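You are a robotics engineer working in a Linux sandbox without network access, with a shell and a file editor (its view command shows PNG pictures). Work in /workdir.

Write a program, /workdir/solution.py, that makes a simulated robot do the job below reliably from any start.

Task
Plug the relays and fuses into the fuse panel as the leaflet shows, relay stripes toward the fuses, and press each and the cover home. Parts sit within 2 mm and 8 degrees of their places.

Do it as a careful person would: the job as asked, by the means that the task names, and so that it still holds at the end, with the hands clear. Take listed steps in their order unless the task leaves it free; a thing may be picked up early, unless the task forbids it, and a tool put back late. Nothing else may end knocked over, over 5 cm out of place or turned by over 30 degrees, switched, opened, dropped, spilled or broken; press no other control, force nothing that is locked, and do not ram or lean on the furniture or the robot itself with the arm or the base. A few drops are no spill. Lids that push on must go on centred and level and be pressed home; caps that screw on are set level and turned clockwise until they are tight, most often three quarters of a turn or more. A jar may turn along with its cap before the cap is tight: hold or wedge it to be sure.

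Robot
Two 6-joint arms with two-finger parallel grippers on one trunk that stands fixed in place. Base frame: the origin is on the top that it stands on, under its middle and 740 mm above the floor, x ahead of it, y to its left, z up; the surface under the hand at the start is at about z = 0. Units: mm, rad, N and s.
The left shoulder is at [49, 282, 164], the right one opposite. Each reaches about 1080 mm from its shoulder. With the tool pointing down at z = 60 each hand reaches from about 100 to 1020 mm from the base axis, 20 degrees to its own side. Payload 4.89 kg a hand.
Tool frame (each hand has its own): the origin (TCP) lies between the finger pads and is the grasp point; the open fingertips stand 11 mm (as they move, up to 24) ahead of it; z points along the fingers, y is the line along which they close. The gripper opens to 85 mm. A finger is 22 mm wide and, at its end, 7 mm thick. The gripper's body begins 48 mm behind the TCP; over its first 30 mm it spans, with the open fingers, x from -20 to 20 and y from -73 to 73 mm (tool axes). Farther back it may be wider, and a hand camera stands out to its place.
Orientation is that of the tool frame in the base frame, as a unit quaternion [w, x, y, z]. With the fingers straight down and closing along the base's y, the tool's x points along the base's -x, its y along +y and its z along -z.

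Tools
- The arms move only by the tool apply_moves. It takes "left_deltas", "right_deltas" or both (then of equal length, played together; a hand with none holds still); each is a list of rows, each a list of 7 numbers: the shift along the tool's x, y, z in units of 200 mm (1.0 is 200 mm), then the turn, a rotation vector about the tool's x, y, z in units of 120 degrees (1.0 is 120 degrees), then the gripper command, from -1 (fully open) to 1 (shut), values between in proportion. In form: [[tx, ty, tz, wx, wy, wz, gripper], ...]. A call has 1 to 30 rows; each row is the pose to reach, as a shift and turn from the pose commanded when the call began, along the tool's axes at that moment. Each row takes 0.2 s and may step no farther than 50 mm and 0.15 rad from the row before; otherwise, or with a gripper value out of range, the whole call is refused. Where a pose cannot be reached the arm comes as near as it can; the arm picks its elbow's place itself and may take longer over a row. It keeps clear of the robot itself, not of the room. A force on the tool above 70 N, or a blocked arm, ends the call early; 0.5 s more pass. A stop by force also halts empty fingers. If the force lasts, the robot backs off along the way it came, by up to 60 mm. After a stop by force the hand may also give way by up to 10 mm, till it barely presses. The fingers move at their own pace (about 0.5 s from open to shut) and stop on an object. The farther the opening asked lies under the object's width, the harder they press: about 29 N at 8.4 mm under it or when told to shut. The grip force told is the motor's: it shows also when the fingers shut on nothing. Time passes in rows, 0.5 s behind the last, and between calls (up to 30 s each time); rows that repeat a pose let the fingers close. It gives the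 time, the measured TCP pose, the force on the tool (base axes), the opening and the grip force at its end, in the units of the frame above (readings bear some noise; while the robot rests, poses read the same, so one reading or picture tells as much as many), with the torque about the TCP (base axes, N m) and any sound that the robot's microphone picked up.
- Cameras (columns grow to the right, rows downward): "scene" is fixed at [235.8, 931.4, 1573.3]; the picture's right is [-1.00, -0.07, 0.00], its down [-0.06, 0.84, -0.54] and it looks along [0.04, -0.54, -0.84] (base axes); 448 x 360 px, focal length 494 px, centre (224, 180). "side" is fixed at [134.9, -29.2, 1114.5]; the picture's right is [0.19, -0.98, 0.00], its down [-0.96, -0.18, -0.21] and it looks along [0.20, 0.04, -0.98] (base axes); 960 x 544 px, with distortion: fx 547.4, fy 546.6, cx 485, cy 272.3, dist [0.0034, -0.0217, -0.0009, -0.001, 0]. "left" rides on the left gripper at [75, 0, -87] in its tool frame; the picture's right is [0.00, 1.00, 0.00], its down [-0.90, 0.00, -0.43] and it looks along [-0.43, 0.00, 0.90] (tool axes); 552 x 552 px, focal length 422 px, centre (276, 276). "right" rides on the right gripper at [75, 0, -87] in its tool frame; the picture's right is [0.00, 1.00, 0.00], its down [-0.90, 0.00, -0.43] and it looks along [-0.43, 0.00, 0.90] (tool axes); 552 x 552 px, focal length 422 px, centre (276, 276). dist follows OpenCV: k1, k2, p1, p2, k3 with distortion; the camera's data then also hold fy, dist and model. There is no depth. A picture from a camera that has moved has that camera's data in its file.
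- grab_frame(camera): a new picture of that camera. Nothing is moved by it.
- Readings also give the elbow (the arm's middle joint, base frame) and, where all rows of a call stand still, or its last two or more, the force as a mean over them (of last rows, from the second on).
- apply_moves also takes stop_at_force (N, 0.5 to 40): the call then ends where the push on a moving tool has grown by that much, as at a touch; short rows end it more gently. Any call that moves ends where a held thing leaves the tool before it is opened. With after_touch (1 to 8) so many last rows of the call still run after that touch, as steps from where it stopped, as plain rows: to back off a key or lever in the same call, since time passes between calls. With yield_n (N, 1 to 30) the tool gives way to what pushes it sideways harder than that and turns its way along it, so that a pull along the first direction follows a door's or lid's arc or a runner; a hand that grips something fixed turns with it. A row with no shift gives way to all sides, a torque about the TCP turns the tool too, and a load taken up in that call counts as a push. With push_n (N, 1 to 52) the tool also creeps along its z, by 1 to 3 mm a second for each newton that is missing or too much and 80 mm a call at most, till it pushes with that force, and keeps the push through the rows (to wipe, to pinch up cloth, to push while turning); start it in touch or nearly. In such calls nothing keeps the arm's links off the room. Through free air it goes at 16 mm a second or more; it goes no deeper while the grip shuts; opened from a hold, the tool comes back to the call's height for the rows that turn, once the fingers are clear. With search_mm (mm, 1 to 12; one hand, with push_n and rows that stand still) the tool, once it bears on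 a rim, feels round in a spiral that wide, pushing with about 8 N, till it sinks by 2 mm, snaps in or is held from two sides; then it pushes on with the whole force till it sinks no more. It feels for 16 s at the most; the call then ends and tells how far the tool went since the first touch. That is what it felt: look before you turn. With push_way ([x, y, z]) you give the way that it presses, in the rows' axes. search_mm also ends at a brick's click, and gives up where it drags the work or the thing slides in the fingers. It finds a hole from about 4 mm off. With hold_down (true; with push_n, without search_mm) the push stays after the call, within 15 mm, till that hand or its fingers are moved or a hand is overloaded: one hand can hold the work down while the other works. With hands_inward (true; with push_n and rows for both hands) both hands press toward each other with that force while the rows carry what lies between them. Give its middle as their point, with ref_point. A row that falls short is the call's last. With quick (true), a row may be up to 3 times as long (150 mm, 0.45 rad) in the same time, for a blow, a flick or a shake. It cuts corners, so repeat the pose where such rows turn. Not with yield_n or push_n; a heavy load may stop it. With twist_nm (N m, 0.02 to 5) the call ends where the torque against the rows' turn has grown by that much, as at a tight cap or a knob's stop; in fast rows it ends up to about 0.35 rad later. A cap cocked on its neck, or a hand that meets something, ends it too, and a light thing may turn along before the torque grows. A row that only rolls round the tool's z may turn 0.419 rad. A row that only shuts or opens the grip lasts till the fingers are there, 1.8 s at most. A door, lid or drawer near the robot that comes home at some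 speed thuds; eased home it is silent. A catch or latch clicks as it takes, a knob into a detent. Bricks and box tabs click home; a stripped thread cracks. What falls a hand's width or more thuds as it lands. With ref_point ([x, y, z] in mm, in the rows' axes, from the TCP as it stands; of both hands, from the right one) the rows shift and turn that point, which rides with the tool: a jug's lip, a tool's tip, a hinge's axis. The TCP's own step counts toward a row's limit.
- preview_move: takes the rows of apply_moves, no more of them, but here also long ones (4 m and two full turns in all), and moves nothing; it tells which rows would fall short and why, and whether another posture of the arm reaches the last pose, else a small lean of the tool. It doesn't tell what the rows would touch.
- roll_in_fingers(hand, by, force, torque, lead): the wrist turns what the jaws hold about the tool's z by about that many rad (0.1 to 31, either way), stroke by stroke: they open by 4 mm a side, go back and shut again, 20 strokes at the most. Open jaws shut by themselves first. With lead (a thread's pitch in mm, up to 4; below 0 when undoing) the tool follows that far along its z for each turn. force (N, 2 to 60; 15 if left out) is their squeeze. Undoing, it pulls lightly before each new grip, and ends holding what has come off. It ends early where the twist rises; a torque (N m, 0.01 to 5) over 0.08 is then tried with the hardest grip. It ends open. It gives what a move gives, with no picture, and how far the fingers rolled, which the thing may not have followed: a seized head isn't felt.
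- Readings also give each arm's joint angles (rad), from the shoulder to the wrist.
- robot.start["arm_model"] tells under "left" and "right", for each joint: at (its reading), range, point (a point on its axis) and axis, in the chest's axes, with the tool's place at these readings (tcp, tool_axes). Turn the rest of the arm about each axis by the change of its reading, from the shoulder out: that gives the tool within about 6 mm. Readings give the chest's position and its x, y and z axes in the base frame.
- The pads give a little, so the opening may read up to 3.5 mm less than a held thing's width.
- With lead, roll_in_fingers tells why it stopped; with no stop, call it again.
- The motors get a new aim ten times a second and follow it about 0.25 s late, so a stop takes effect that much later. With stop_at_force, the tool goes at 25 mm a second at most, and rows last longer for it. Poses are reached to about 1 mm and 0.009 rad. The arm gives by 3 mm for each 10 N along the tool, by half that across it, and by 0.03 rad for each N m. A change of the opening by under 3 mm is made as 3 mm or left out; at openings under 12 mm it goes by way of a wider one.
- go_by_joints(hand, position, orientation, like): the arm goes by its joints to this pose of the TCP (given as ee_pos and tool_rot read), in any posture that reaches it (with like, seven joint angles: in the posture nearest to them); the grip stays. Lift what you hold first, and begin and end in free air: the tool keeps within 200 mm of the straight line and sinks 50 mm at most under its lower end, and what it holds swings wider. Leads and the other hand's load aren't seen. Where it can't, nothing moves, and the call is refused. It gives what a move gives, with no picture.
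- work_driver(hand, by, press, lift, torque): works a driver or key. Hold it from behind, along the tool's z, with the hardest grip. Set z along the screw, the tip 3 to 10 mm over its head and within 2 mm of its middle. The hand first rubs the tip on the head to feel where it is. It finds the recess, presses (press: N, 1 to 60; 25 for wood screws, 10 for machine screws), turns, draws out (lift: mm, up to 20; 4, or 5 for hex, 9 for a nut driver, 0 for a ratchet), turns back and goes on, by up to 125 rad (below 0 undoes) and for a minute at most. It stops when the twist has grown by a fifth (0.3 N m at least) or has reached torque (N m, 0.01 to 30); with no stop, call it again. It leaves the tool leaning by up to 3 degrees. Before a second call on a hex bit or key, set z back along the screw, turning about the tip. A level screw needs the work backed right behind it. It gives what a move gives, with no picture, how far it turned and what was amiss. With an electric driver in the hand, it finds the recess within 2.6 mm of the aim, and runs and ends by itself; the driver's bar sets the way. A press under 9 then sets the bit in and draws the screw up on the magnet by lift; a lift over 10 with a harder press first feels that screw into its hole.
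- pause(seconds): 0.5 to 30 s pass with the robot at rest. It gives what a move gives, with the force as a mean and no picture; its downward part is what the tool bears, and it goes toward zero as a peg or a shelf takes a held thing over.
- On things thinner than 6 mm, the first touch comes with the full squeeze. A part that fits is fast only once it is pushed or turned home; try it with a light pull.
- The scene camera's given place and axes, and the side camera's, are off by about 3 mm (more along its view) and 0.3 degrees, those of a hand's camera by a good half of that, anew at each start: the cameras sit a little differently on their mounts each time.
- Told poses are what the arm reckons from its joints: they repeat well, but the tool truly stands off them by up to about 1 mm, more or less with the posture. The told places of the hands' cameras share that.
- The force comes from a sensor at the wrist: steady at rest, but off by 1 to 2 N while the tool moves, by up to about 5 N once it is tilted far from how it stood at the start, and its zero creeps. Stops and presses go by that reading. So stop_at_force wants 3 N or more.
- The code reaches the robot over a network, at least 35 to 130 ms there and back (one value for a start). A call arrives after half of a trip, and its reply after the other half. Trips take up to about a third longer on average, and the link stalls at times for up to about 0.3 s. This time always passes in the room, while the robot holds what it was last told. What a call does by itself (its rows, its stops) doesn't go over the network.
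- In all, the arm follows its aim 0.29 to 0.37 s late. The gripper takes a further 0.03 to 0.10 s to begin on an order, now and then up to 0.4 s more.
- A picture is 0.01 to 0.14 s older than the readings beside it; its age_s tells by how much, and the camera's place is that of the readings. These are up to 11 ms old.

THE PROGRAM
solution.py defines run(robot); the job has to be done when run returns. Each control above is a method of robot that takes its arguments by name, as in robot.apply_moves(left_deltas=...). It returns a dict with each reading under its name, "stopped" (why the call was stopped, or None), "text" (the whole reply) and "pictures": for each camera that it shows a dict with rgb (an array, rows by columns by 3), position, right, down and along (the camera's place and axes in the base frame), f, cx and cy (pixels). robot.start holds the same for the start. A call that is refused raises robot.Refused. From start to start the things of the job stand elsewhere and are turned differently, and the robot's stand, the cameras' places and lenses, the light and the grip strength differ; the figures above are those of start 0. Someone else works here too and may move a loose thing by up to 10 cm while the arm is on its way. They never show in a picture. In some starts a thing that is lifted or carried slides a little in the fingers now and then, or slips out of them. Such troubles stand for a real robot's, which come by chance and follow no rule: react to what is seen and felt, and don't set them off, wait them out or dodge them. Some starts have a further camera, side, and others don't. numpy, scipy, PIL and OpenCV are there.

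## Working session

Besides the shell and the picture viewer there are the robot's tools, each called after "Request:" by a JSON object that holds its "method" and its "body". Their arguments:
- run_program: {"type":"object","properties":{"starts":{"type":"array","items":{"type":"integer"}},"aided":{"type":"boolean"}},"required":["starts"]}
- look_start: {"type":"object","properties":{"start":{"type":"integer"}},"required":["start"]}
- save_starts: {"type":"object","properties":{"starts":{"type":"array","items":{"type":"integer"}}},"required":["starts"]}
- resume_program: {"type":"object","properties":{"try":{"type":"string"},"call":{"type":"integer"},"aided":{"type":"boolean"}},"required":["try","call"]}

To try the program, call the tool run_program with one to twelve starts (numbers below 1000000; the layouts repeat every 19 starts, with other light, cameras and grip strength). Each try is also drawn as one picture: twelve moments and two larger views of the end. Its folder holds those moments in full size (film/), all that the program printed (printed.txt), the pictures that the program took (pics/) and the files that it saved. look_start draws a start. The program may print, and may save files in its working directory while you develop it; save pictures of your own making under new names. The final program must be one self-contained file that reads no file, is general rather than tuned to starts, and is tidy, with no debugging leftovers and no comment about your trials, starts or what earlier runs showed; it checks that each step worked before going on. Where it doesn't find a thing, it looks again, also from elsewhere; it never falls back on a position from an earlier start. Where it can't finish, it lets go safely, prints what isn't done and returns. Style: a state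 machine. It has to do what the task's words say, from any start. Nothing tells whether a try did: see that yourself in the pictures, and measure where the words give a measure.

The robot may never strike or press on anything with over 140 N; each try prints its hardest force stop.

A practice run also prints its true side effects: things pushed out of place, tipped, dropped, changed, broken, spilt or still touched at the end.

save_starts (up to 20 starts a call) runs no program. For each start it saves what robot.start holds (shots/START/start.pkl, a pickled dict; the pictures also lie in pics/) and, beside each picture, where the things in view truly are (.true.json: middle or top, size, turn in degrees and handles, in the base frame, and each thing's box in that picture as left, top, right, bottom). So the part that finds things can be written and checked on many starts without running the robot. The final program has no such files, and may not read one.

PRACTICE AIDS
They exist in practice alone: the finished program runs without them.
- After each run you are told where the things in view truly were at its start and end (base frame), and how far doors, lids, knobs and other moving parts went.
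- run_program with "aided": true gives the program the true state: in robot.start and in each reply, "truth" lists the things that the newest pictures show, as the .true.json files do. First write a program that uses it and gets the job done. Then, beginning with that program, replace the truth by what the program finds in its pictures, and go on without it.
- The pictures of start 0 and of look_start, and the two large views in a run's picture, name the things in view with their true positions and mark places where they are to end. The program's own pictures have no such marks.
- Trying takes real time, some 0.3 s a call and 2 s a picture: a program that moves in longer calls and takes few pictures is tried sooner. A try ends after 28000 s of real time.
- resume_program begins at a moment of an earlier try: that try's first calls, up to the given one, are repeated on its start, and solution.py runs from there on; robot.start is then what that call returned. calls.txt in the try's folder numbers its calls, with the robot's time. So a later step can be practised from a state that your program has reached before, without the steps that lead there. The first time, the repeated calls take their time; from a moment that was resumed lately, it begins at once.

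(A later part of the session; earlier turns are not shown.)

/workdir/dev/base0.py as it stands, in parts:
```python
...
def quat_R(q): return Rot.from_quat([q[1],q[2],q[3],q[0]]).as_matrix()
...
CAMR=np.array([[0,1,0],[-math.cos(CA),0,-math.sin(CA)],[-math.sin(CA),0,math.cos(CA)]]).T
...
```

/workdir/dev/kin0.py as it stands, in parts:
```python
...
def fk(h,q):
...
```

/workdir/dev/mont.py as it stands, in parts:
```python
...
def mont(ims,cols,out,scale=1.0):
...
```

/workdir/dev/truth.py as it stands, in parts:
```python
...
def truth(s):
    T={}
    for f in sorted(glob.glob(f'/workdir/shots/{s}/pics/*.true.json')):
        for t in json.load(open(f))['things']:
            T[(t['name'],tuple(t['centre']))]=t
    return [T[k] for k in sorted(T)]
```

```bash
cd /workdir/dev; cat base0.py kin0.py exp0.py geo.py mont.py truth.py
```

```text
import math, time, pickle
import numpy as np, cv2
from scipy.spatial.transform import Rotation as Rot

def unit(v):
    v=np.asarray(v,float); return v/np.linalg.norm(v)
def quat_R(q): return Rot.from_quat([q[1],q[2],q[3],q[0]]).as_matrix()
def rv(v): return Rot.from_rotvec(np.asarray(v,float)).as_matrix()
def Rz(a): return rv([0,0,a])
def Ry(a): return rv([0,a,0])
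def Rx(a): return rv([a,0,0])
DOWN=np.diag([-1.,1.,-1.])
CAMP=np.array([75.,0,-87.])
CA=math.radians(25.5)
CAMR=np.array([[0,1,0],[-math.cos(CA),0,-math.sin(CA)],[-math.sin(CA),0,math.cos(CA)]]).T
class Bot:
    def __init__(s,robot):
        s.r=robot; s.last=robot.start; s.grip={'left':-1.,'right':-1.}; s.log=[]
    def pose(s,h): return np.array(s.last[h+'_ee_pos'],float),quat_R(s.last[h+'_tool_rot'])
    def move(s,h,p,R,grip=None,step=45.,rstep=0.14,hold=1,**kw):
        if grip is not None: s.grip[h]=grip
        p0,R0=s.pose(h)
        d=R0.T@(np.asarray(p,float)-p0); w=Rot.from_matrix(R0.T@R).as_rotvec()
        n=max(1,int(math.ceil(max(np.linalg.norm(d)/step,np.linalg.norm(w)/rstep))))
        n=min(n,30-hold)
        rows=[list(d*(i/n)/200)+list(w*(i/n)/math.radians(120))+[s.grip[h]] for i in range(1,n+1)]
        rows+=[rows[-1]]*hold
        t=time.time()
        s.last=s.r.apply_moves(**{h+'_deltas':[[float(x) for x in r] for r in rows]},**kw)
        p1,R1=s.pose(h)
        print(h,'move',np.round(p,1),'err',np.round(p1-p,2),np.round(Rot.from_matrix(R1@R.T).as_rotvec(),4),'F',s.last[h+'_force'],'gap',s.last[h+'_finger_gap'],s.last['stopped'],'t',s.last['time'],'real %.2f'%(time.time()-t),list(s.last.get('pictures',{}).keys()))
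        return s.last
    def snap(s,h,tag=''):
        t=time.time()
        r=s.r.grab_frame(camera=h)
        p=r['pictures'][h]
        s.log.append(dict(tag=tag,cam=h,pic={k:p[k] for k in p},read={k:v for k,v in r.items() if k!='pictures'},last={k:v for k,v in s.last.items() if k!='pictures'}))
        print('snap',tag,'%.2f'%(time.time()-t))
        return p
    def look(s,h,target,dist,yaw=0.,tilt=0.):
        # camera looks at target; tilt = angle of the optical axis from straight down, toward yaw
        R=Rz(yaw)@Ry(CA-tilt)@DOWN
        c=np.asarray(target,float)-dist*(R@CAMR[:,2])
        return s.move(h,c-R@CAMP,R)
    def save(s,name='log.pkl'):
        pickle.dump(s.log,open(name,'wb'))
SIDE={'left':1.,'right':-1.}
UP=np.array([0,0,1.])
def fk(h,q):
    s=SIDE[h]; psi=-s*q[0]
    r=np.array([math.cos(psi),math.sin(psi),0]); n=np.array([-r[1],r[0],0])
    B=np.array([60,420*s,164.])
    E=B+425*(math.sin(q[1])*r+math.cos(q[1])*UP)
    W1=E+392.2*(math.sin(q[1]+q[2])*r+math.cos(q[1]+q[2])*UP)
    phi=q[1]+q[2]-q[3]
    R=Rz(psi)@Ry(phi)
    W=W1-s*133.3*n+99.7*R[:,0]
    R=R@Rx(s*(q[4]-math.pi/2))@Rz(s*q[5])@DOWN
    return W+242*R[:,2],R
def ik(h,p,R):
    s=SIDE[h]; B=np.array([60,420*s,164.])
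    W=np.asarray(p,float)-242*R[:,2]-B
    d=math.hypot(W[0],W[1])
    if d<140: return None
    psi=math.atan2(W[1],W[0])+s*math.asin(133.3/d)
    r=np.array([math.cos(psi),math.sin(psi),0]); n=np.array([-r[1],r[0],0])
    a=np.cross(R[:,2],n); a/=np.linalg.norm(a)
    phi=math.atan2(-a[2],a@r)
    u=W@r-99.7*(a@r); v=W[2]-99.7*a[2]
    c=(u*u+v*v-425**2-392.2**2)/(2*425*392.2)
    if abs(c)>1: return None
    q2=math.acos(c)
    q1=math.atan2(u,v)-math.atan2(392.2*math.sin(q2),425+392.2*c)
    q4=math.acos(-s*(R[:,2]@n))
    M=(Rz(psi)@Ry(phi)@Rx(s*(q4-math.pi/2))).T@R@DOWN
    return np.array([-s*psi,q1,q2,q1+q2-phi,q4,s*math.atan2(M[1,0],M[0,0])])
def joints(b,h):
    q=b.last[h+'_joint angles']; return np.array(q[:2]+q[3:])
def jmove(b,h,p,R,grip=None):
    if grip is not None: b.grip[h]=grip
    p0,R0=b.pose(h); q0=ik(h,p0,R0); q1=ik(h,p,R)
    rows=[]; pp,Rp=p0,R0; prev=None
    ts=np.linspace(0,1,200); P=[fk(h,q0+(q1-q0)*t) for t in ts]
    P=[(p0+(np.asarray(p)-p0)*t,Rr) for t,(_,Rr) in zip(ts,P)]
    keep=[]
    for i,(a,A) in enumerate(P):
        if np.linalg.norm(a-pp)>42 or Rot.from_matrix(Rp.T@A).magnitude()>0.125 or i==len(P)-1:
            keep.append((a,A)); pp,Rp=a,A
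    while keep:
        part,keep=keep[:28],keep[28:]
        p0,R0=b.pose(h)
        rows=[list(R0.T@(a-p0)/200)+list(Rot.from_matrix(R0.T@A).as_rotvec()/math.radians(120))+[b.grip[h]] for a,A in part]
        rows.append(rows[-1])
        b.last=b.r.apply_moves(**{h+'_deltas':[[float(x) for x in r] for r in rows]})
    p1,R1=b.pose(h)
    print(h,'jmove',np.round(p,1),'err',np.round(p1-p,2),np.round(Rot.from_matrix(R1@R.T).as_rotvec(),4),'q',np.round(q1,2),joints(b,h),b.last['stopped'],b.last['time'])
def look_pose(target,dist,yaw=0.,tilt=0.):
    R=Rz(yaw)@Ry(CA-tilt)@DOWN
    c=np.asarray(target,float)-dist*(R@CAMR[:,2])
    return c-R@CAMP,R
r=math.radians
def gcmd(gap): return float(np.clip(1-2*gap/85,-1,1))
def show(b,h,tag):
    p,R=b.pose(h)
    ex=[l for l in b.last['text'].split('\n') if not l.startswith(('left_','right_','chest','time','left joints','right joints','truth'))]
    ex=[e for e in ex if not e.startswith('stopped')]; print(tag,'p',p,'F',b.last[h+'_force'],'T',b.last[h+'_ft_torque'],'gap',b.last[h+'_finger_gap'],b.last[h+'_grasp_force'],'stop',(b.last['stopped'] or '')[:16],'t',b.last['time'],ex)
def tru(b,h,name,tag=''):
    pic=b.snap(h,tag)
    for t in b.log[-1]['read'].get('truth',[]):
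        if name in t['name']: print('    ',t['name'],t['centre'],t['yaw'],t['tilt'],t['foot_top_z'])
def line(b,h,d,n,grip=None,hold=0,**kw):
    if grip is not None: b.grip[h]=grip
    p,R=b.pose(h); dl=R.T@np.asarray(d,float)
    rows=[[float(x) for x in dl*(i/n)/200]+[0,0,0,b.grip[h]] for i in range(1,n+1)]
    rows+=[rows[-1]]*hold
    if 'push_way' in kw: kw['push_way']=[float(x) for x in R.T@np.asarray(kw['push_way'],float)]
    b.last=b.r.apply_moves(**{h+'_deltas':rows},**kw)
    show(b,h,'line %s %s'%(d,{k:v for k,v in kw.items() if k!='push_way'}))
def pick_tilted(b,h,top,tyaw,alpha,down,gap=44):
    t=np.array([math.cos(tyaw),math.sin(tyaw),0])
    z=-math.sin(alpha)*t-math.cos(alpha)*UP; x=-math.cos(alpha)*t+math.sin(alpha)*UP
    R=np.c_[x,np.cross(z,x),z]
    corner=np.array([top[0],top[1],0])-down*t
    p=corner+11*x-23*z
    b.grip[h]=gcmd(gap)
    jmove(b,h,p+[0,0,70],R); b.snap(h,'pre')
    b.move(h,p+[0,0,5],R)
    line(b,h,[0,0,-9],9,stop_at_force=4)
    zt=b.pose(h)[0][2]; print('touch',zt-p[2])
    line(b,h,[0,0,2.5],1,hold=1)
    line(b,h,[0,0,0],1,grip=1,hold=2)
    pg,Rg=b.pose(h); b.snap(h,'grasp')
    F=np.c_[UP,np.cross(t,UP),t]       # part axes: x thickness, z toward its top
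    return pg,Rg,F
def part_pose(b,h,G):
    p,R=b.pose(h); return p+R@G[0],R@G[1]
def tool_for(G,P,F):
    R=F@G[1].T; return P-R@G[0],R
import pickle,cv2,numpy as np
def camR(p): return np.array([p['right'],p['down'],p['along']],float).T
def proj(p,P):
    q=(np.asarray(P,float)-p['position'])@camR(p)
    return np.stack([p['cx']+p['f']*q[...,0]/q[...,2],p['cy']+p['f']*q[...,1]/q[...,2]],-1)
def back(p,uv,z):
    uv=np.asarray(uv,float)
    d=np.stack([(uv[...,0]-p['cx'])/p['f'],(uv[...,1]-p['cy'])/p['f'],np.ones(uv.shape[:-1])],-1)@camR(p).T
    return p['position']+d*((z-p['position'][2])/d[...,2])[...,None]
def ortho(p,z,x0,x1,y0,y1,s):
    xs=np.arange(x1,x0,-1/s); ys=np.arange(y1,y0,-1/s)
    X,Y=np.meshgrid(xs,ys,indexing='ij')
    uv=proj(p,np.stack([X,Y,np.full_like(X,z)],-1)).astype(np.float32)-0.5
    return cv2.remap(p['rgb'],uv[...,0],uv[...,1],cv2.INTER_CUBIC)
import sys,pickle,cv2,numpy as np
def mont(ims,cols,out,scale=1.0):
    ims=[cv2.resize(i,None,fx=scale,fy=scale,interpolation=cv2.INTER_CUBIC if scale>1 else cv2.INTER_AREA) if scale!=1 else i for i in ims]
    h=max(i.shape[0] for i in ims); w=max(i.shape[1] for i in ims)
    rows=(len(ims)+cols-1)//cols
    M=np.zeros((rows*h,cols*w,3),np.uint8)
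    for k,i in enumerate(ims):
        if i.ndim==2: i=np.dstack([i]*3)
        M[k//cols*h:k//cols*h+i.shape[0],k%cols*w:k%cols*w+i.shape[1]]=i
    cv2.imwrite(out,M[...,::-1])
if __name__=='__main__':
    L=pickle.load(open(sys.argv[1],'rb'))
    idx=eval(sys.argv[2]); cols=int(sys.argv[3]); sc=float(sys.argv[4])
    rot=len(sys.argv)>5
    ims=[]
    for i in idx:
        im=L[i]['pic']['rgb']
        im=np.ascontiguousarray(im[::-1,::-1] if rot else im).copy()
        cv2.putText(im,f"{i} {L[i]['tag']}",(3,14),0,0.5,(255,255,0),1)
        ims.append(im)
    mont(ims,cols,'/workdir/work/m.png',sc)
import json,glob
def truth(s):
    T={}
    for f in sorted(glob.glob(f'/workdir/shots/{s}/pics/*.true.json')):
        for t in json.load(open(f))['things']:
            T[(t['name'],tuple(t['centre']))]=t
    return [T[k] for k in sorted(T)]
```

```bash
cd /workdir/dev; cat e6.py; cat e5.py | head -120
```

```text
def settle(b,h,G,P,F):
    for k in range(3):
        b.move(h,*tool_for(G,P,F))
        e=part_pose(b,h,G)[0]-P
        if np.abs(e[:2]).max()<0.5: break
def run(robot):
    b=Bot(robot)
    jmove(b,'left',[400,450,330],DOWN)
    h='right'
    # finger profile against the panel's front edge x=306
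    for d in (10,15,19,23):
        jmove(b,h,[306-22-d,-75,70],Rz(r(90))@DOWN,grip=gcmd(44))
        line(b,h,[0,0,-46],16,stop_at_force=3); print('PROFILE d',306-b.pose(h)[0][0]-22,'s',26-(b.pose(h)[0][2]-21.2))
        line(b,h,[0,0,50],2)
    for name,c,by,slot,lean,down,off in [('yellow',(463,-305),83,1,1,4,(0,0)),('yellow',(467,-435),-102,3,1,4,(0,2.5)),('green',(578,-408),40,2,1,4,(0.8,0))]:
        ty=r(by+180); t=np.array([math.cos(ty),math.sin(ty),0])
        top=np.array([c[0],c[1],4.5])+16.5*t
        jmove(b,h,[400,-300,200],DOWN)
        pg,Rg,F=pick_tilted(b,h,top,ty,r(55),down)
        F=F@Ry(r(2))
        tip=top-33*t-[0,0,1.2]
        tip=tip-Rg[:,1]*((tip-pg)@Rg[:,1])
        G=(Rg.T@(tip-pg),Rg.T@F)
        line(b,h,[0,0,60],3); tru(b,h,name,'lifted')
        w=np.array([0,lean,0.]); Ft=Rz(r(-0.25))@np.c_[w,np.cross(UP,w),UP]
        S=np.array([339.8,-59.5+(3.5-slot)*27,26])
        jmove(b,h,[400,-200,150],Rz(r(90))@DOWN)
        jmove(b,h,*tool_for(G,S+[0,0,50],Ft))
        if off[1]:
            settle(b,h,G,S+[0,off[1],3],Ft)
            line(b,h,[0,0,-14],9,stop_at_force=9); print('tip',part_pose(b,h,G)[0]-S); tru(b,h,name,'miss')
            line(b,h,[0,0,0],2,push_n=11,push_way=[0,0,-1]); print('tip',part_pose(b,h,G)[0]-S); tru(b,h,name,'miss')
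        settle(b,h,G,S+[off[0],0,3],Ft); tru(b,h,name,'hover'); print('tip',part_pose(b,h,G)[0]-S)
        for f in (9,9,9):
            line(b,h,[0,0,-14],9,stop_at_force=f); print('tip',part_pose(b,h,G)[0]-S)
            tru(b,h,name,'pushed')
            if (part_pose(b,h,G)[0]-S)[2]<-7: break
        line(b,h,[0,0,0],1,grip=gcmd(40),hold=1)
        line(b,h,[0,0,50],3); tru(b,h,name,'left')
        jmove(b,h,[S[0],S[1],48+23+25],Rz(r(90))@DOWN,grip=1)
        line(b,h,[0,0,-32],14,stop_at_force=28)
        line(b,h,[0,0,60],3,grip=-1); tru(b,h,name,'pressed')
    b.save()
def run(robot):
    b=Bot(robot)
    jmove(b,'left',[400,400,330],DOWN)
    for yaw,g in ((0,44),(90,44),(90,85),(90,0)):
        jmove(b,'right',[380,-200,120],Rz(r(yaw))@DOWN,grip=gcmd(g))
        if yaw==0: jmove(b,'left',*look_pose([380,-200,220],330,r(-90),r(80)))
        b.snap('left','grip')
    jmove(b,'right',[380,-200,120],DOWN)
    jmove(b,'left',*look_pose([300,-250,280],600,r(-100),r(75))); b.snap('left','arm')
    jmove(b,'left',*look_pose([0,0,100],450,r(-160),r(55))); b.snap('left','post')
    jmove(b,'left',[400,400,330],DOWN)
    h='right'
    p,R=b.pose(h)
    for tgt in ([200,-380,30],[70,-297,30],[0,0,60],[-11,-193,30]):
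        d=R.T@(np.array(tgt)-p)/200
        try:
            o=robot.preview_move(right_deltas=[[float(x) for x in d]+[0,0,0,-1]]); print(tgt,{k:v for k,v in o.items() if k not in('truth',)})
        except robot.Refused as e: print('refused',e)
    # drag a fuse and a relay
    jmove(b,h,[463,-300,23+9+10],DOWN,grip=1)
    line(b,h,[0,0,-14],7,stop_at_force=3)
    line(b,h,[30,-30,0],10,push_n=5)
    line(b,h,[0,0,80],3,grip=-1); tru(b,h,'yellow','dragged')
    jmove(b,h,[450,-49,23+28+40],DOWN,grip=1)
    line(b,h,[0,0,-44],14,stop_at_force=3)
    line(b,h,[0,-90,0],20,push_n=4)
    line(b,h,[0,0,80],3,grip=-1); tru(b,h,'blue relay','dragged')
    # cover
    R=Rz(r(90))@DOWN
    jmove(b,h,[514,-44,120],R,grip=gcmd(60)); b.snap(h,'cover')
    b.move(h,[514,-44,22+8],R)
    line(b,h,[0,0,0],1,grip=1,hold=2); b.snap(h,'cover')
    line(b,h,[0,0,70],3); tru(b,h,'cover','lifted')
    R=Rz(r(89.75))@DOWN
    jmove(b,h,[340,-59.5,100],R); 
    b.move(h,[340,-59.5,30+26+10],R); tru(b,h,'cover','hover')
    line(b,h,[0,0,-14],14,stop_at_force=4); tru(b,h,'cover','touch')
    for f in (5,10,15,20):
        line(b,h,[0,0,0],3,push_n=f)
    tru(b,h,'cover','pushed')
    line(b,h,[0,0,0],1,grip=gcmd(60),hold=2)
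    line(b,h,[0,0,60],3)
    line(b,h,[0,0,0],1,grip=1,hold=2)
    line(b,h,[0,0,-45],15,stop_at_force=4)
    for f in (10,20,30,40):
        line(b,h,[0,0,0],3,push_n=f)
    line(b,h,[0,0,120],3,grip=-1);tru(b,h,'cover','pressed')
    b.save()
```

```bash
cd /workdir; sed -n 80,140p runs/009_start0/printed.txt; ls runs/009_start0 runs/009_start0/pics | head -60; ls shots/0 shots/0/pics; cat shots/0/pics/*right*.true.json | head -60
```

```text
right move [340.  -25.2  71.2] err [ 0.31 -0.04  0.35] [ 0.0022 -0.004   0.0041] F [0.0, 1.3, 0.7] gap 29.1 None t 105.7 real 0.48 []
right move [340.  -25.2  71.2] err [-0.59 -0.04  0.35] [ 0.0018  0.0048 -0.0059] F [-0.3, 0.8, 0.6] gap 29.1 None t 106.8 real 0.46 []
line [0, 0, -14] {'stop_at_force': 9} p [339.4 -25.1  68. ] F [0.4, -0.3, 1.0] T [0.08, 0.02, -0.01] gap 29.1 29.1 stop stopped in row 5 t 108.6 []
tip [-0.95620319  2.45148534 -0.10352364]
snap miss 0.82
     yellow fuse [340.0, 8.0, 31.0] 90.0 0 [15.0, 48.0]
     yellow fuse [339.0, -44.0, 42.0] 89.0 0 [26.0, 59.0]
line [0, 0, 0] {'push_n': 11} p [339.4 -24.7  67.8] F [-1.1, -1.8, 12.5] T [-0.21, 0.09, -0.04] gap 29.1 28.8 stop  t 109.9 []
tip [-1.02188436  2.53296758 -0.16159568]
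snap miss 0.81
     yellow fuse [340.0, 8.0, 31.0] 90.0 0 [15.0, 48.0]
     yellow fuse [339.0, -43.0, 42.0] 89.0 1 [26.0, 59.0]
right move [340.  -27.7  71.2] err [ 0.11 -0.34 -3.75] [0.0063 0.     0.0029] F [-0.4, -0.2, 0.3] gap 29.1 None t 111.2 real 0.56 []
snap hover 0.57
     yellow fuse [340.0, 8.0, 31.0] 90.0 0 [15.0, 48.0]
     yellow fuse [340.0, -46.0, 42.0] 90.0 1 [26.0, 58.0]
tip [ 0.16318109 -0.07398931 -0.86908976]
line [0, 0, -14] {'stop_at_force': 9} p [340.1 -28.3  56.9] F [-0.3, 0.6, 1.2] T [-0.03, -0.05, 0.05] gap 29.1 29.2 stop stopped in row 9 t 114.1 []
tip [  0.09866086  -0.54571692 -11.29498826]
snap pushed 0.72
     yellow fuse [340.0, 8.0, 31.0] 90.0 0 [15.0, 48.0]
     yellow fuse [340.0, -46.0, 31.0] 90.0 1 [15.0, 48.0]
line [0, 0, 0] {} p [340.1 -28.4  57. ] F [0.0, 0.5, 0.7] T [-0.03, 0.0, 0.03] gap 40.0 0.1 stop  t 115.6 []
line [0, 0, 50] {} p [340.1 -28.3 107.5] F [-0.5, 0.5, -0.1] T [-0.1, -0.05, 0.04] gap 40.0 0.0 stop  t 117.0 []
snap left 0.57
     yellow fuse [340.0, 8.0, 31.0] 90.0 0 [15.0, 48.0]
     yellow fuse [340.0, -46.0, 31.0] 90.0 0 [15.0, 48.0]
right jmove [339.8 -46.   96. ] err [-0.5  0.2 -0.7] [-0.0028 -0.0057  0.0028] q [ 0.64  0.11  2.15  2.26  1.57 -0.93] [ 0.642  0.106  2.155  2.262  1.578 -0.93 ] None 123.1
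line [0, 0, -32] {'stop_at_force': 28} p [339.8 -45.4  70.6] F [-3.7, -3.6, 19.6] T [-0.07, 0.24, 0.01] gap 0.0 18.9 stop  t 126.6 []
line [0, 0, 60] {} p [339.1 -46.5 123.5] F [0.8, -0.8, -0.5] T [0.1, 0.12, -0.02] gap 84.8 0.0 stop  t 128.5 []
snap pressed 0.64
     yellow fuse [340.0, 8.0, 31.0] 90.0 0 [15.0, 48.0]
     yellow fuse [340.0, -46.0, 31.0] 90.0 0 [15.0, 48.0]
right jmove [ 400 -300  200] err [0.6 0.6 0.7] [-0.002  0.002 -0.002] q [-0.04 -0.33  2.22  1.89  1.57 -0.04] [-0.038 -0.325  2.217  1.89   1.573 -0.037] None 132.3
right jmove [ 558.8 -424.1   92.2] err [ 0.07  0.09 -0.3 ] [0.0031 0.0033 0.0012] q [-0.73  0.25  2.52  2.97  0.63  1.82] [-0.731  0.248  2.517  2.955  0.623  1.81 ] None 137.3
snap pre 0.48
right move [ 558.8 -424.1   27.2] err [ 0.47  0.09 -0.1 ] [-0.0095 -0.0041  0.0029] F [0.5, -2.3, 0.7] gap 44.7 None t 138.9 real 0.49 []
line [0, 0, -9] {'stop_at_force': 4} p [ 559.3 -424.2   21.6] F [1.0, -2.8, 1.4] T [0.15, 0.22, 0.3] gap 44.7 0.0 stop stopped in row 9 t 141.3 []
touch -0.6029305232529723
line [0, 0, 2.5] {} p [ 559.3 -424.2   23.7] F [-0.1, -2.3, 0.9] T [0.1, 0.15, 0.19] gap 44.7 0.0 stop  t 142.5 []
line [0, 0, 0] {} p [ 559.3 -424.2   23.7] F [0.0, -2.4, 0.7] T [0.12, 0.12, 0.2] gap 29.1 28.7 stop  t 144.2 []
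snap grasp 0.61
line [0, 0, 60] {} p [ 559.2 -424.3   84.4] F [0.8, -2.4, -0.7] T [0.2, 0.08, 0.27] gap 29.1 29.4 stop  t 145.7 []
snap lifted 0.62
     green fuse [579.0, -408.0, 65.0] 45.0 88 [60.0, 70.0]
     green fuse [228.0, -402.0, 4.0] 140.0 88 [-1.0, 9.0]
right jmove [ 400 -200  150] err [ 0.  -0.2 -0.4] [ 0.0057 -0.0057  0.0028] q [ 0.24 -0.14  2.22  2.09  1.57 -1.33] [ 0.234 -0.143  2.231  2.093  1.566 -1.339] None 153.9
right jmove [ 3.399e+02 -1.000e-01  1.179e+02] err [-0.36 -0.44 -0.43] [-0.0024 -0.0004  0.0014] q [0.88 0.41 1.66 1.6  1.92 2.53] [0.883 0.412 1.658 1.604 1.923 2.531] None 159.8
right move [ 3.407e+02 -1.000e-01  7.090e+01] err [ 0.04 -0.24 -0.53] [-0.0003  0.001   0.001 ] F [0.9, 0.4, 0.2] gap 29.1 None t 161.2 real 0.64 []
snap hover 0.77
     green fuse [341.0, -19.0, 45.0] 90.0 0 [28.0, 61.0]
     green fuse [228.0, -402.0, 4.0] 140.0 88 [-1.0, 9.0]
tip [ 0.81547225 -0.25659907  2.47896309]
line [0, 0, -14] {'stop_at_force': 9} p [340.4  -0.8  59.4] F [-1.0, -1.2, 0.5] T [-0.11, -0.09, 0.06] gap 29.1 28.7 stop stopped in row 9 t 164.1 []
tip [ 0.58021512 -0.84692366 -8.48015564]
snap pushed 0.65
     green fuse [340.0, -20.0, 33.0] 90.0 0 [17.0, 50.0]
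     green fuse [228.0, -402.0, 4.0] 140.0 88 [-1.0, 9.0]
line [0, 0, 0] {} p [3.401e+02 1.000e-01 5.920e+01] F [-0.6, 0.4, 0.5] T [-0.04, -0.07, 0.05] gap 40.0 0.1 stop  t 165.7 []
line [0, 0, 50] {} p [341.   -0.  109.5] F [0.6, 0.8, 0.1] T [-0.13, 0.07, -0.07] gap 40.0 0.1 stop  t 167.0 []
snap left 0.63
runs/009_start0:
calls.txt
film
film.png
log.pkl
pics
printed.txt
solution.py

runs/009_start0/pics:
000_left.json
000_left.png
000_right.json
000_right.png
000_scene.json
000_scene.png
000_side.json
000_side.png
022_right.json
022_right.png
028_right.json
028_right.png
030_right.json
030_right.png
036_right.json
036_right.png
038_right.json
038_right.png
041_right.json
041_right.png
043_right.json
043_right.png
046_right.json
046_right.png
052_right.json
052_right.png
056_right.json
056_right.png
062_right.json
062_right.png
064_right.json
064_right.png
073_right.json
073_right.png
075_right.json
075_right.png
077_right.json
077_right.png
079_right.json
079_right.png
083_right.json
083_right.png
088_right.json
088_right.png
092_right.json
092_right.png
098_right.json
098_right.png
100_right.json
100_right.png
shots/0:
pics
start.pkl

shots/0/pics:
000_left.json
000_left.png
000_left.true.json
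000_right.json
000_right.png
000_right.true.json
000_scene.json
000_scene.png
000_scene.true.json
000_side.json
000_side.png
000_side.true.json
{"time_s": 0.0, "things": [{"name": "black relay", "centre": [465.0, 181.0, 14.0], "size": [28.0, 28.0, 38.0], "yaw": -152.0, "tilt": 90, "foot_top_z": [0.0, 29.0]}, {"name": "blue relay", "centre": [427.0, 326.0, 14.0], "size": [28.0, 28.0, 38.0], "yaw": 172.0, "tilt": 90, "foot_top_z": [0.0, 29.0]}, {"name": "black relay", "centre": [245.0, -14.0, 14.0], "size": [28.0, 28.0, 38.0], "yaw": -23.0, "tilt": 90, "foot_top_z": [0.0, 29.0]}, {"name": "white relay", "centre": [342.0, 341.0, 14.0], "size": [28.0, 28.0, 38.0], "yaw": -77.0, "tilt": 90, "foot_top_z": [0.0, 29.0]}, {"name": "blue relay", "centre": [450.0, -43.0, 14.0], "size": [28.0, 28.0, 38.0], "yaw": -96.0, "tilt": 90, "foot_top_z": [0.0, 29.0]}, {"name": "green fuse", "centre": [578.0, -408.0, 4.0], "size": [9.0, 29.0, 33.0], "yaw": 40.0, "tilt": 88, "foot_top_z": [-1.0, 9.0], "box": [192, 131, 235, 176]}, {"name": "yellow fuse", "centre": [463.0, -305.0, 4.0], "size": [9.0, 29.0, 33.0], "yaw": 83.0, "tilt": 88, "foot_top_z": [-1.0, 9.0], "box": [306, 0, 349, 37]}, {"name": "red fuse", "centre": [490.0, -213.0, 4.0], "size": [9.0, 29.0, 33.0], "yaw": 171.0, "tilt": 88, "foot_top_z": [-1.0, 9.0], "box": [408, 30, 449, 76]}, {"name": "green fuse", "centre": [228.0, -402.0, 4.0], "size": [9.0, 29.0, 33.0], "yaw": 140.0, "tilt": 88, "foot_top_z": [-1.0, 9.0]}, {"name": "orange fuse", "centre": [276.0, -193.0, 4.0], "size": [9.0, 29.0, 33.0], "yaw": 7.0, "tilt": 88, "foot_top_z": [-1.0, 9.0]}, {"name": "blue fuse", "centre": [286.0, -268.0, 4.0], "size": [9.0, 29.0, 33.0], "yaw": -105.0, "tilt": 88, "foot_top_z": [-1.0, 9.0]}, {"name": "yellow fuse", "centre": [467.0, -435.0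, 4.0], "size": [9.0, 29.0, 33.0], "yaw": -102.0, "tilt": 88, "foot_top_z": [-1.0, 9.0], "box": [155, 1, 197, 45]}, {"name": "orange fuse", "centre": [234.0, -111.0, 4.0], "size": [9.0, 29.0, 33.0], "yaw": -159.0, "tilt": 88, "foot_top_z": [-1.0, 9.0]}, {"name": "fuse cover", "centre": [514.0, -44.0, 14.0], "size": [228.0, 42.0, 28.0], "yaw": -90.0, "tilt": 0, "foot_top_z": [0.0, 28.0], "box": [480, 56, 552, 110]}, {"name": "leaflet", "centre": [665.0, -2.0, 133.0], "size": [420.0, 193.0, 265.0], "yaw": -89.0, "tilt": 0, "foot_top_z": [0.0, 265.0], "box": [394, 148, 552, 444]}, {"name": "relay block", "centre": [344.0, 224.0, 11.0], "size": [170.0, 120.0, 21.0], "yaw": -91.0, "tilt": 0, "foot_top_z": [0.0, 21.0]}]}
```

View /workdir/start0/pics/000_side.png

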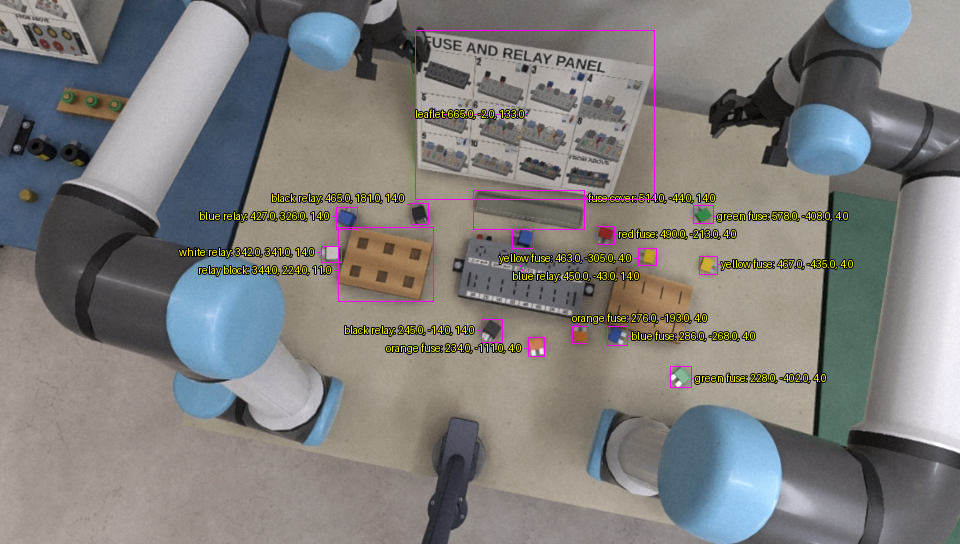

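```bash
cd /workdir/dev; cat > /tmp/m1.py <<'E'
import sys; sys.path.insert(0,'/workdir/dev')
import pickle,cv2,numpy as np
from mont import mont
from truth import truth
ims=[];names=set()
for s in range(0,38):
    st=pickle.load(open(f'/workdir/shots/{s}/start.pkl','rb'))
    im=st['pictures']['right']['rgb'][::-1,::-1].copy()
    cv2.putText(im,str(s),(5,50),0,1.8,(255,255,0),3)
    ims.append(im)
    for t in truth(s): names.add(t['name'])
print(names)
mont(ims[:36],9,'/workdir/work/m.png',0.38)
E
python3 /tmp/m1.py
```

```text
{'fuse cover', 'blue relay', 'white relay', 'orange fuse', 'fuse block', 'green fuse', 'leaflet', 'blue fuse', 'black relay', 'yellow fuse', 'relay block', 'red fuse'}
```

View /workdir/work/m.png

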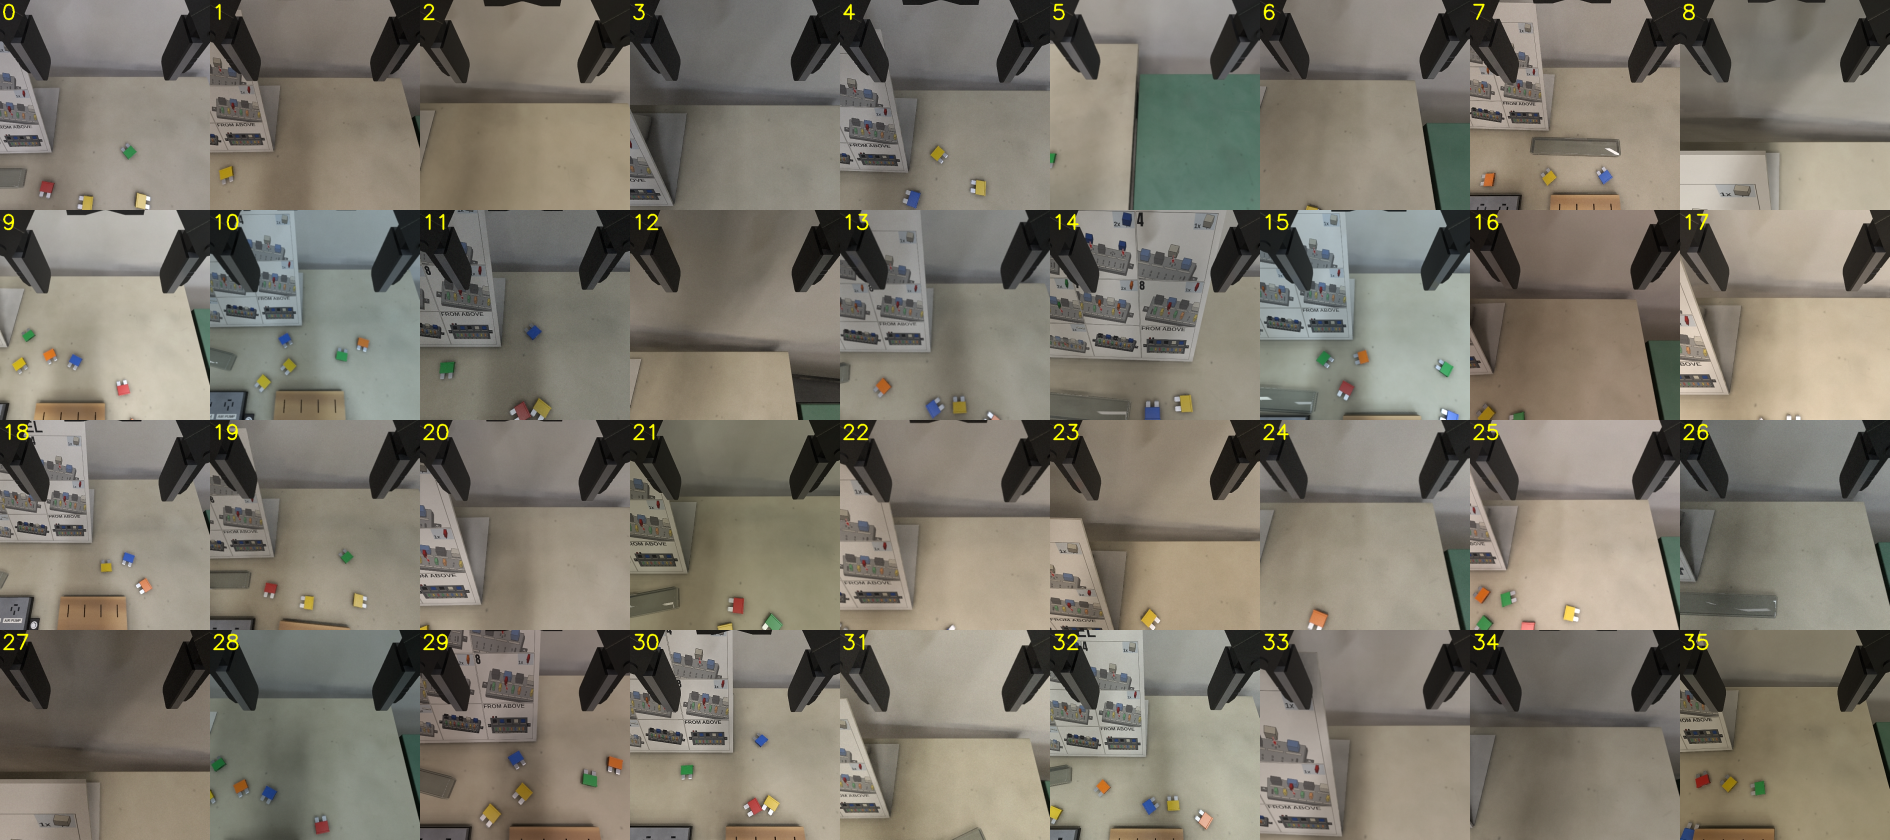

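```bash
cd /workdir/dev; cat > /tmp/m2.py <<'E'
import sys; sys.path.insert(0,'/workdir/dev')
import pickle,cv2,numpy as np
exec(open('base0.py').read()); exec(open('kin0.py').read())
from truth import truth
np.set_printoptions(precision=1,suppress=True,linewidth=200)
for s in list(range(0,38,2))+[1000]:
    st=pickle.load(open(f'/workdir/shots/{s}/start.pkl','rb'))
    o=[]
    for h in ('left','right'):
        p=st['pictures'][h]; P=np.array(st[h+'_ee_pos']); R=quat_R(st[h+'_tool_rot'])
        q=st[h+'_joint angles']; q=np.array(q[:2]+q[3:])
        C=R.T@np.array([p['right'],p['down'],p['along']]).T
        o+=[P.round(),R.T@(np.array(p['position'])-P),round(math.degrees(math.atan2(-C[0,2],C[2,2])),1),round(p['f']),p['rgb'].shape[:2],'dist' in p,round(np.linalg.norm(fk(h,q)[0]-P),1)]
    L=[t for t in truth(s) if t['name']=='leaflet']
    print(s,*o,[(t['centre'][:2],t['yaw']) for t in L])
print(st.keys()); print(st['pictures']['left'].keys()); print(st['arm_model']['left'])
E
python3 /tmp/m2.py
```

```text
0 [642. 239. 271.] [ 74.2   0.7 -87.6] 25.4 422 (552, 552) False 0.9 [ 584. -350.  337.] [ 75.2   0.1 -86.5] 25.5 422 (552, 552) False 0.9 [([665.0, -2.0], -89.0)]
2 [556.  71. 300.] [ 74.3  -0.4 -87.6] 25.5 422 (552, 552) False 1.0 [ 659. -417.  266.] [ 74.4   0.4 -86.5] 25.5 422 (552, 552) False 1.3 [([642.0, 8.0], -90.0)]
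4 [549. 115. 278.] [ 74.5   0.6 -87.4] 25.4 422 (552, 552) False 0.9 [ 546. -337.  313.] [ 74.8   0.3 -86.7] 25.4 422 (552, 552) False 0.6 [([590.0, -49.0], -92.0)]
6 [475.   2. 272.] [ 74.4   0.2 -87.3] 25.6 422 (552, 552) False 0.7 [ 481. -584.  285.] [ 75.    0.4 -86.6] 25.6 422 (552, 552) False 1.1 [([539.0, -110.0], -90.0)]
8 [546. 132. 351.] [ 73.9   0.2 -87.6] 25.4 422 (552, 552) False 1.1 [ 653. -282.  272.] [ 74.4   0.  -86.2] 25.4 422 (552, 552) False 0.8 [([539.0, -60.0], -90.0)]
10 [486. 280. 350.] [ 75.9  -0.9 -87.5] 25.5 422 (552, 552) False 0.4 [ 504. -248.  345.] [ 75.   -0.3 -86.4] 25.5 422 (552, 552) False 0.6 []
12 [555.  80. 297.] [ 76.3  -0.5 -87.4] 25.4 422 (552, 552) False 0.6 [ 636. -482.  346.] [ 75.6  -0.4 -86.4] 25.5 422 (552, 552) False 0.4 [([542.0, -26.0], -90.0)]
14 [588. 323. 288.] [ 74.   -0.1 -87.4] 25.5 422 (552, 552) False 1.5 [ 542. -147.  273.] [ 74.7   0.  -86.5] 25.5 422 (552, 552) False 0.5 [([630.0, -21.0], -92.0)]
16 [560.  28. 328.] [ 74.7   0.8 -87.3] 25.5 422 (552, 552) False 0.8 [ 640. -493.  317.] [ 75.    0.2 -86.9] 25.5 422 (552, 552) False 1.3 [([688.0, -89.0], -88.0)]
18 [611. 269. 351.] [ 75.7   1.1 -87.4] 25.5 422 (552, 552) False 1.0 [ 495. -263.  354.] [ 75.3  -0.1 -86.7] 25.4 422 (552, 552) False 0.9 [([669.0, -17.0], -90.0)]
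20 [574. 275. 310.] [ 76.3  -0.1 -87.3] 25.5 422 (552, 552) False 0.5 [ 667. -294.  262.] [ 75.4  -0.2 -86.6] 25.4 422 (552, 552) False 1.8 [([678.0, 2.0], -89.0)]
22 [554.  89. 353.] [ 75.6   0.6 -87.3] 25.5 422 (552, 552) False 1.0 [ 632. -388.  286.] [ 75.3  -0.  -86.6] 25.5 422 (552, 552) False 1.2 [([639.0, -110.0], -90.0)]
24 [474. -25. 278.] [ 73.9  -0.6 -87.5] 25.6 422 (552, 552) False 0.4 [ 504. -547.  266.] [ 74.7   0.1 -86.2] 25.5 422 (552, 552) False 1.3 [([539.0, -110.0], -90.0)]
26 [553.  96. 298.] [ 76.2   0.6 -87.5] 25.5 422 (552, 552) False 1.1 [ 623. -444.  308.] [ 75.6   0.  -86.3] 25.5 422 (552, 552) False 0.8 [([689.0, -33.0], -92.0)]
28 [624. 279. 298.] [ 74.1   0.3 -87.4] 25.5 422 (552, 552) False 0.6 [ 562. -343.  320.] [ 74.9   0.5 -86.4] 25.5 422 (552, 552) False 0.8 [([663.0, 161.0], -91.0)]
30 [571. 357. 250.] [ 76.2   1.  -87.4] 25.5 422 (552, 552) False 1.3 [ 534. -174.  301.] [ 75.5   0.2 -86.4] 25.5 422 (552, 552) False 1.5 []
32 [515. 222. 341.] [ 73.6   0.3 -87.9] 25.6 422 (552, 552) False 1.0 [ 541. -150.  332.] [ 74.5   0.6 -86.2] 25.6 422 (552, 552) False 1.1 [([695.0, 80.0], -91.0)]
34 [546. 130. 313.] [ 74.3   0.6 -87.4] 25.5 422 (552, 552) False 1.3 [ 645. -411.  262.] [ 74.5   0.7 -86.4] 25.4 422 (552, 552) False 0.4 [([639.0, -10.0], -90.0)]
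36 [528. 189. 261.] [ 74.8   1.3 -87.8] 25.4 422 (552, 552) False 1.2 [ 644. -394.  305.] [ 75.1   0.3 -86.5] 25.4 422 (552, 552) False 0.5 [([689.0, -60.0], -90.0)]
1000 [555.  85. 340.] [ 74.5  -0.9 -87.3] 25.5 422 (552, 552) False 0.5 [ 570. -451.  307.] [ 74.8  -0.1 -86.5] 25.5 422 (552, 552) False 0.9 [([542.0, -26.0], -90.0)]
dict_keys(['stopped', 'text', 'time', 'left_ee_pos', 'left_tool_rot', 'left_force', 'left_ft_torque', 'left_finger_gap', 'left_grasp_force', 'left_joint angles', 'left_elbow', 'right_ee_pos', 'right_tool_rot', 'right_force', 'right_ft_torque', 'right_finger_gap', 'right_grasp_force', 'right_joint angles', 'right_elbow', 'chest position', 'chest axes', 'pictures', 'arm_model'])
dict_keys(['position', 'right', 'down', 'along', 'f', 'cx', 'cy', 'age_s', 'rgb'])
{'at': [0.36966, 0.21398, 0.0, 1.35123, 1.56521, 1.5708, 0.37018], 'range': [[-2.96706, 2.96706], [-1.65806, 1.95477], [0.0, 0.0], [0.03491, 2.86234], [-1.15192, 4.76475], [-2.96706, 2.96706], [-3.05433, 3.05433]], 'point': [[60.0, 420.0, 0.0], [10.1, 291.3, 0.0], [10.1, 291.3, 0.0], [141.6, 380.9, 415.3], [507.1, 239.2, 417.5], [461.3, 120.8, 417.5], [554.5, 84.7, 317.5]], 'axis': [[0.0, 0.0, -1.0], [0.3613, 0.9325, 0.0], [0.0, 0.0, 0.0], [0.3613, 0.9325, 0.0], [-0.3613, -0.9325, 0.0], [0.9325, -0.3613, 0.0], [0.0, 0.0, 1.0]], 'slides': [False, False, False, False, False, False, False], 'tcp': [554.5, 84.7, 175.5], 'tool_axes': [[-1.0, -0.0005, 0.0], [-0.0005, 1.0, 0.0], [0.0, 0.0, -1.0]]}
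```

```bash
cd /workdir/dev; cat > /tmp/m3.py <<'E'
import sys; sys.path.insert(0,'/workdir/dev')
import pickle,cv2,numpy as np
exec(open('base0.py').read()); exec(open('kin0.py').read())
np.set_printoptions(precision=2,suppress=True,linewidth=200)
for run in ('009_start0','003_start0'):
  L=pickle.load(open(f'/workdir/runs/{run}/log.pkl','rb'))
  for l in L[:22]:
    h=l['cam']; p=l['pic']; st=l['last']
    P=np.array(st[h+'_ee_pos']); R=quat_R(st[h+'_tool_rot'])
    q=st[h+'_joint angles']; q=np.array(q[:2]+q[3:])
    C=np.array([p['right'],p['down'],p['along']]).T
    Rt=C@CAMR.T
    print(h,l['tag'],P,R.T@(np.array(p['position'])-P),1000*Rot.from_matrix(R.T@Rt).as_rotvec(),fk(h,q)[0]-P,p['age_s'])
E
python3 /tmp/m3.py
```

```text
right pre [ 460.7 -330.6   92.3] [ 74.68  -0.02 -86.63] [-0.2  -1.08  0.84] [-0.56 -0.53 -0.18] 0.038
right grasp [ 459.7 -329.7   24.5] [ 74.64   0.01 -86.38] [-1.31  0.93  1.96] [-0.92 -0.07 -0.34] 0.024
right lifted [ 459.5 -329.4   84. ] [ 74.65   0.27 -86.41] [-2.36  0.18  1.72] [-0.48 -0.88  0.03] 0.026
right hover [339.4  28.   71.2] [ 75.83   0.29 -86.93] [0.61 0.3  2.25] [ 0.72 -0.21 -0.16] 0.02
right pushed [339.8  28.   62.1] [ 75.71   0.6  -86.9 ] [2.47 0.57 1.49] [ 0.77 -0.38  0.7 ] 0.02
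right pushed [339.9  28.3  61.8] [ 75.67   0.37 -86.88] [ 0.75 -0.16  1.12] [ 0.44 -0.23 -0.22] 0.049
right pushed [339.9  28.4  61.8] [ 75.76   0.61 -86.75] [3.77 0.04 1.94] [ 0.69 -0.75 -0.45] 0.044
right left [339.5  27.8 111.7] [ 75.85  -0.1  -87.  ] [ 0.42 -0.2   1.18] [ 0.25 -0.5   0.47] 0.028
right pressed [339.6   8.3 123.6] [ 74.68  -0.16 -86.91] [1.33 0.3  1.41] [ 0.45 -0.21  0.09] 0.022
right pre [ 471.6 -410.9   91.9] [ 74.48   0.22 -87.18] [-0.08 -0.8   1.86] [-0.48 -0.8  -0.35] 0.031
right grasp [ 472.4 -410.6   23.1] [ 74.58  -0.02 -87.14] [-1.81  0.28  1.04] [-0.3  -0.86 -0.33] 0.037
right lifted [ 471.9 -410.3   83.7] [ 74.16   0.15 -86.99] [-0.79  1.6   1.76] [-0.18 -1.22 -0.43] 0.023
right miss [339.4 -25.1  68. ] [ 75.65   0.01 -86.93] [1.5  0.63 0.85] [ 0.53 -0.63  0.18] 0.036
right miss [339.4 -24.7  67.8] [ 75.96   0.13 -86.95] [ 0.66 -0.9   1.27] [ 0.32 -0.85 -0.5 ] 0.027
right hover [340.1 -28.   67.4] [ 75.64  -0.31 -87.28] [0.21 0.89 0.55] [ 0.68  0.01 -0.08] 0.042
right pushed [340.1 -28.3  56.9] [ 75.78   0.1  -87.2 ] [ 0.14 -0.47  1.05] [ 1.16 -0.51  0.3 ] 0.019
right left [340.1 -28.3 107.5] [ 76.08   0.14 -86.86] [0.78 0.51 1.74] [ 0.89 -0.21  0.24] 0.035
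right pressed [339.1 -46.5 123.5] [ 74.66  -0.43 -86.51] [ 0.14 -0.17  1.33] [ 0.59 -0.59  0.01] 0.022
right pre [ 558.9 -424.    91.9] [ 74.65  -0.28 -86.54] [-0.2   0.91 -0.2 ] [-0.9   0.46 -0.45] 0.03
right grasp [ 559.3 -424.2   23.7] [ 74.69  -0.33 -86.53] [-1.23 -1.06  1.22] [-0.66 -0.68 -0.29] 0.037
right lifted [ 559.2 -424.3   84.4] [ 74.35  -0.38 -86.37] [-1.8   1.26  0.26] [-0.86 -0.31 -0.73] 0.049
right hover [340.7  -0.3  70.4] [ 75.6   -0.19 -87.02] [ 1.47 -0.91  1.26] [ 0.9  -0.79 -0.06] 0.04
left leaf1 [574.4 100.  298.7] [ 74.43   0.31 -87.17] [-0.21 -0.12 -0.34] [ 0.51  1.28 -0.3 ] 0.022
left leaf2 [ 574.3 -100.2  297.2] [ 74.27   0.99 -87.12] [1.63 0.74 2.24] [-0.25  0.17 -0.5 ] 0.039
left leaf3 [ 598.1 -119.6  144.7] [ 74.29   0.9  -87.22] [ 1.19 -0.34  0.5 ] [ 0.02  0.57 -0.59] 0.046
left leaf4 [598.3  99.7 144.3] [ 74.51   1.28 -87.51] [ 0.53 -0.34  2.61] [ 0.05  0.97 -0.47] 0.037
left panel [380.2 -29.7 215.2] [ 74.45   1.31 -88.02] [1.33 1.59 1.88] [0.03 0.38 0.22] 0.022
left panel2 [379.2  29.7 103.8] [ 74.19   0.7  -87.67] [-1.05  0.76  2.44] [ 0.12  0.93 -0.37] 0.025
left panel3 [ 381.2 -100.2  104.3] [ 75.21   0.87 -88.18] [-0.32  0.11  0.37] [0.69 0.74 0.61] 0.037
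left panel4 [261.7 -30.2 137.4] [ 73.77   0.64 -87.5 ] [-0.04  2.5   2.2 ] [ 1.31  0.53 -0.19] 0.033
left relay [436.4 181.1 122.6] [ 74.64   0.56 -87.36] [-0.65 -2.04  0.88] [-0.08  0.95  0.01] 0.025
left relay [385.7 325.6  89.1] [ 74.42   0.56 -87.3 ] [-1.14  0.57  2.12] [-0.06  0.65  0.  ] 0.035
left block [375.  224.1 129.1] [ 74.9    1.   -87.55] [0.43 0.76 2.91] [-0.05  1.22 -0.3 ] 0.028
left cover [475.9 -44.6 141.3] [ 74.58   0.79 -87.04] [ 0.95 -0.94  1.68] [0.78 0.87 0.44] 0.033
```

```bash
cd /workdir; df -h . | tail -1; cat > /tmp/m4.py <<'E'
import sys; sys.path.insert(0,'/workdir/dev')
import pickle,cv2,numpy as np
from mont import mont
L=pickle.load(open('/workdir/runs/008_start0/log.pkl','rb'))
print([l['tag'] for l in L])
ims=[l['pic']['rgb'][::-1,::-1] for l in L if l['tag'] in('post','arm')]
for s in (5,8):
    st=pickle.load(open(f'/workdir/shots/{s}/start.pkl','rb'))
    ims.append(cv2.resize(st['pictures']['scene']['rgb'],None,fx=1.23,fy=1.23))
mont(ims,4,'/workdir/work/m.png',0.9)
E
python3 /tmp/m4.py
```

```text
/dev/vda        252G  1.8G   80G   3% /
['grip', 'grip', 'grip', 'grip', 'arm', 'post', 'dragged', 'dragged', 'cover', 'cover', 'lifted', 'hover', 'touch', 'pushed', 'pressed']
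```

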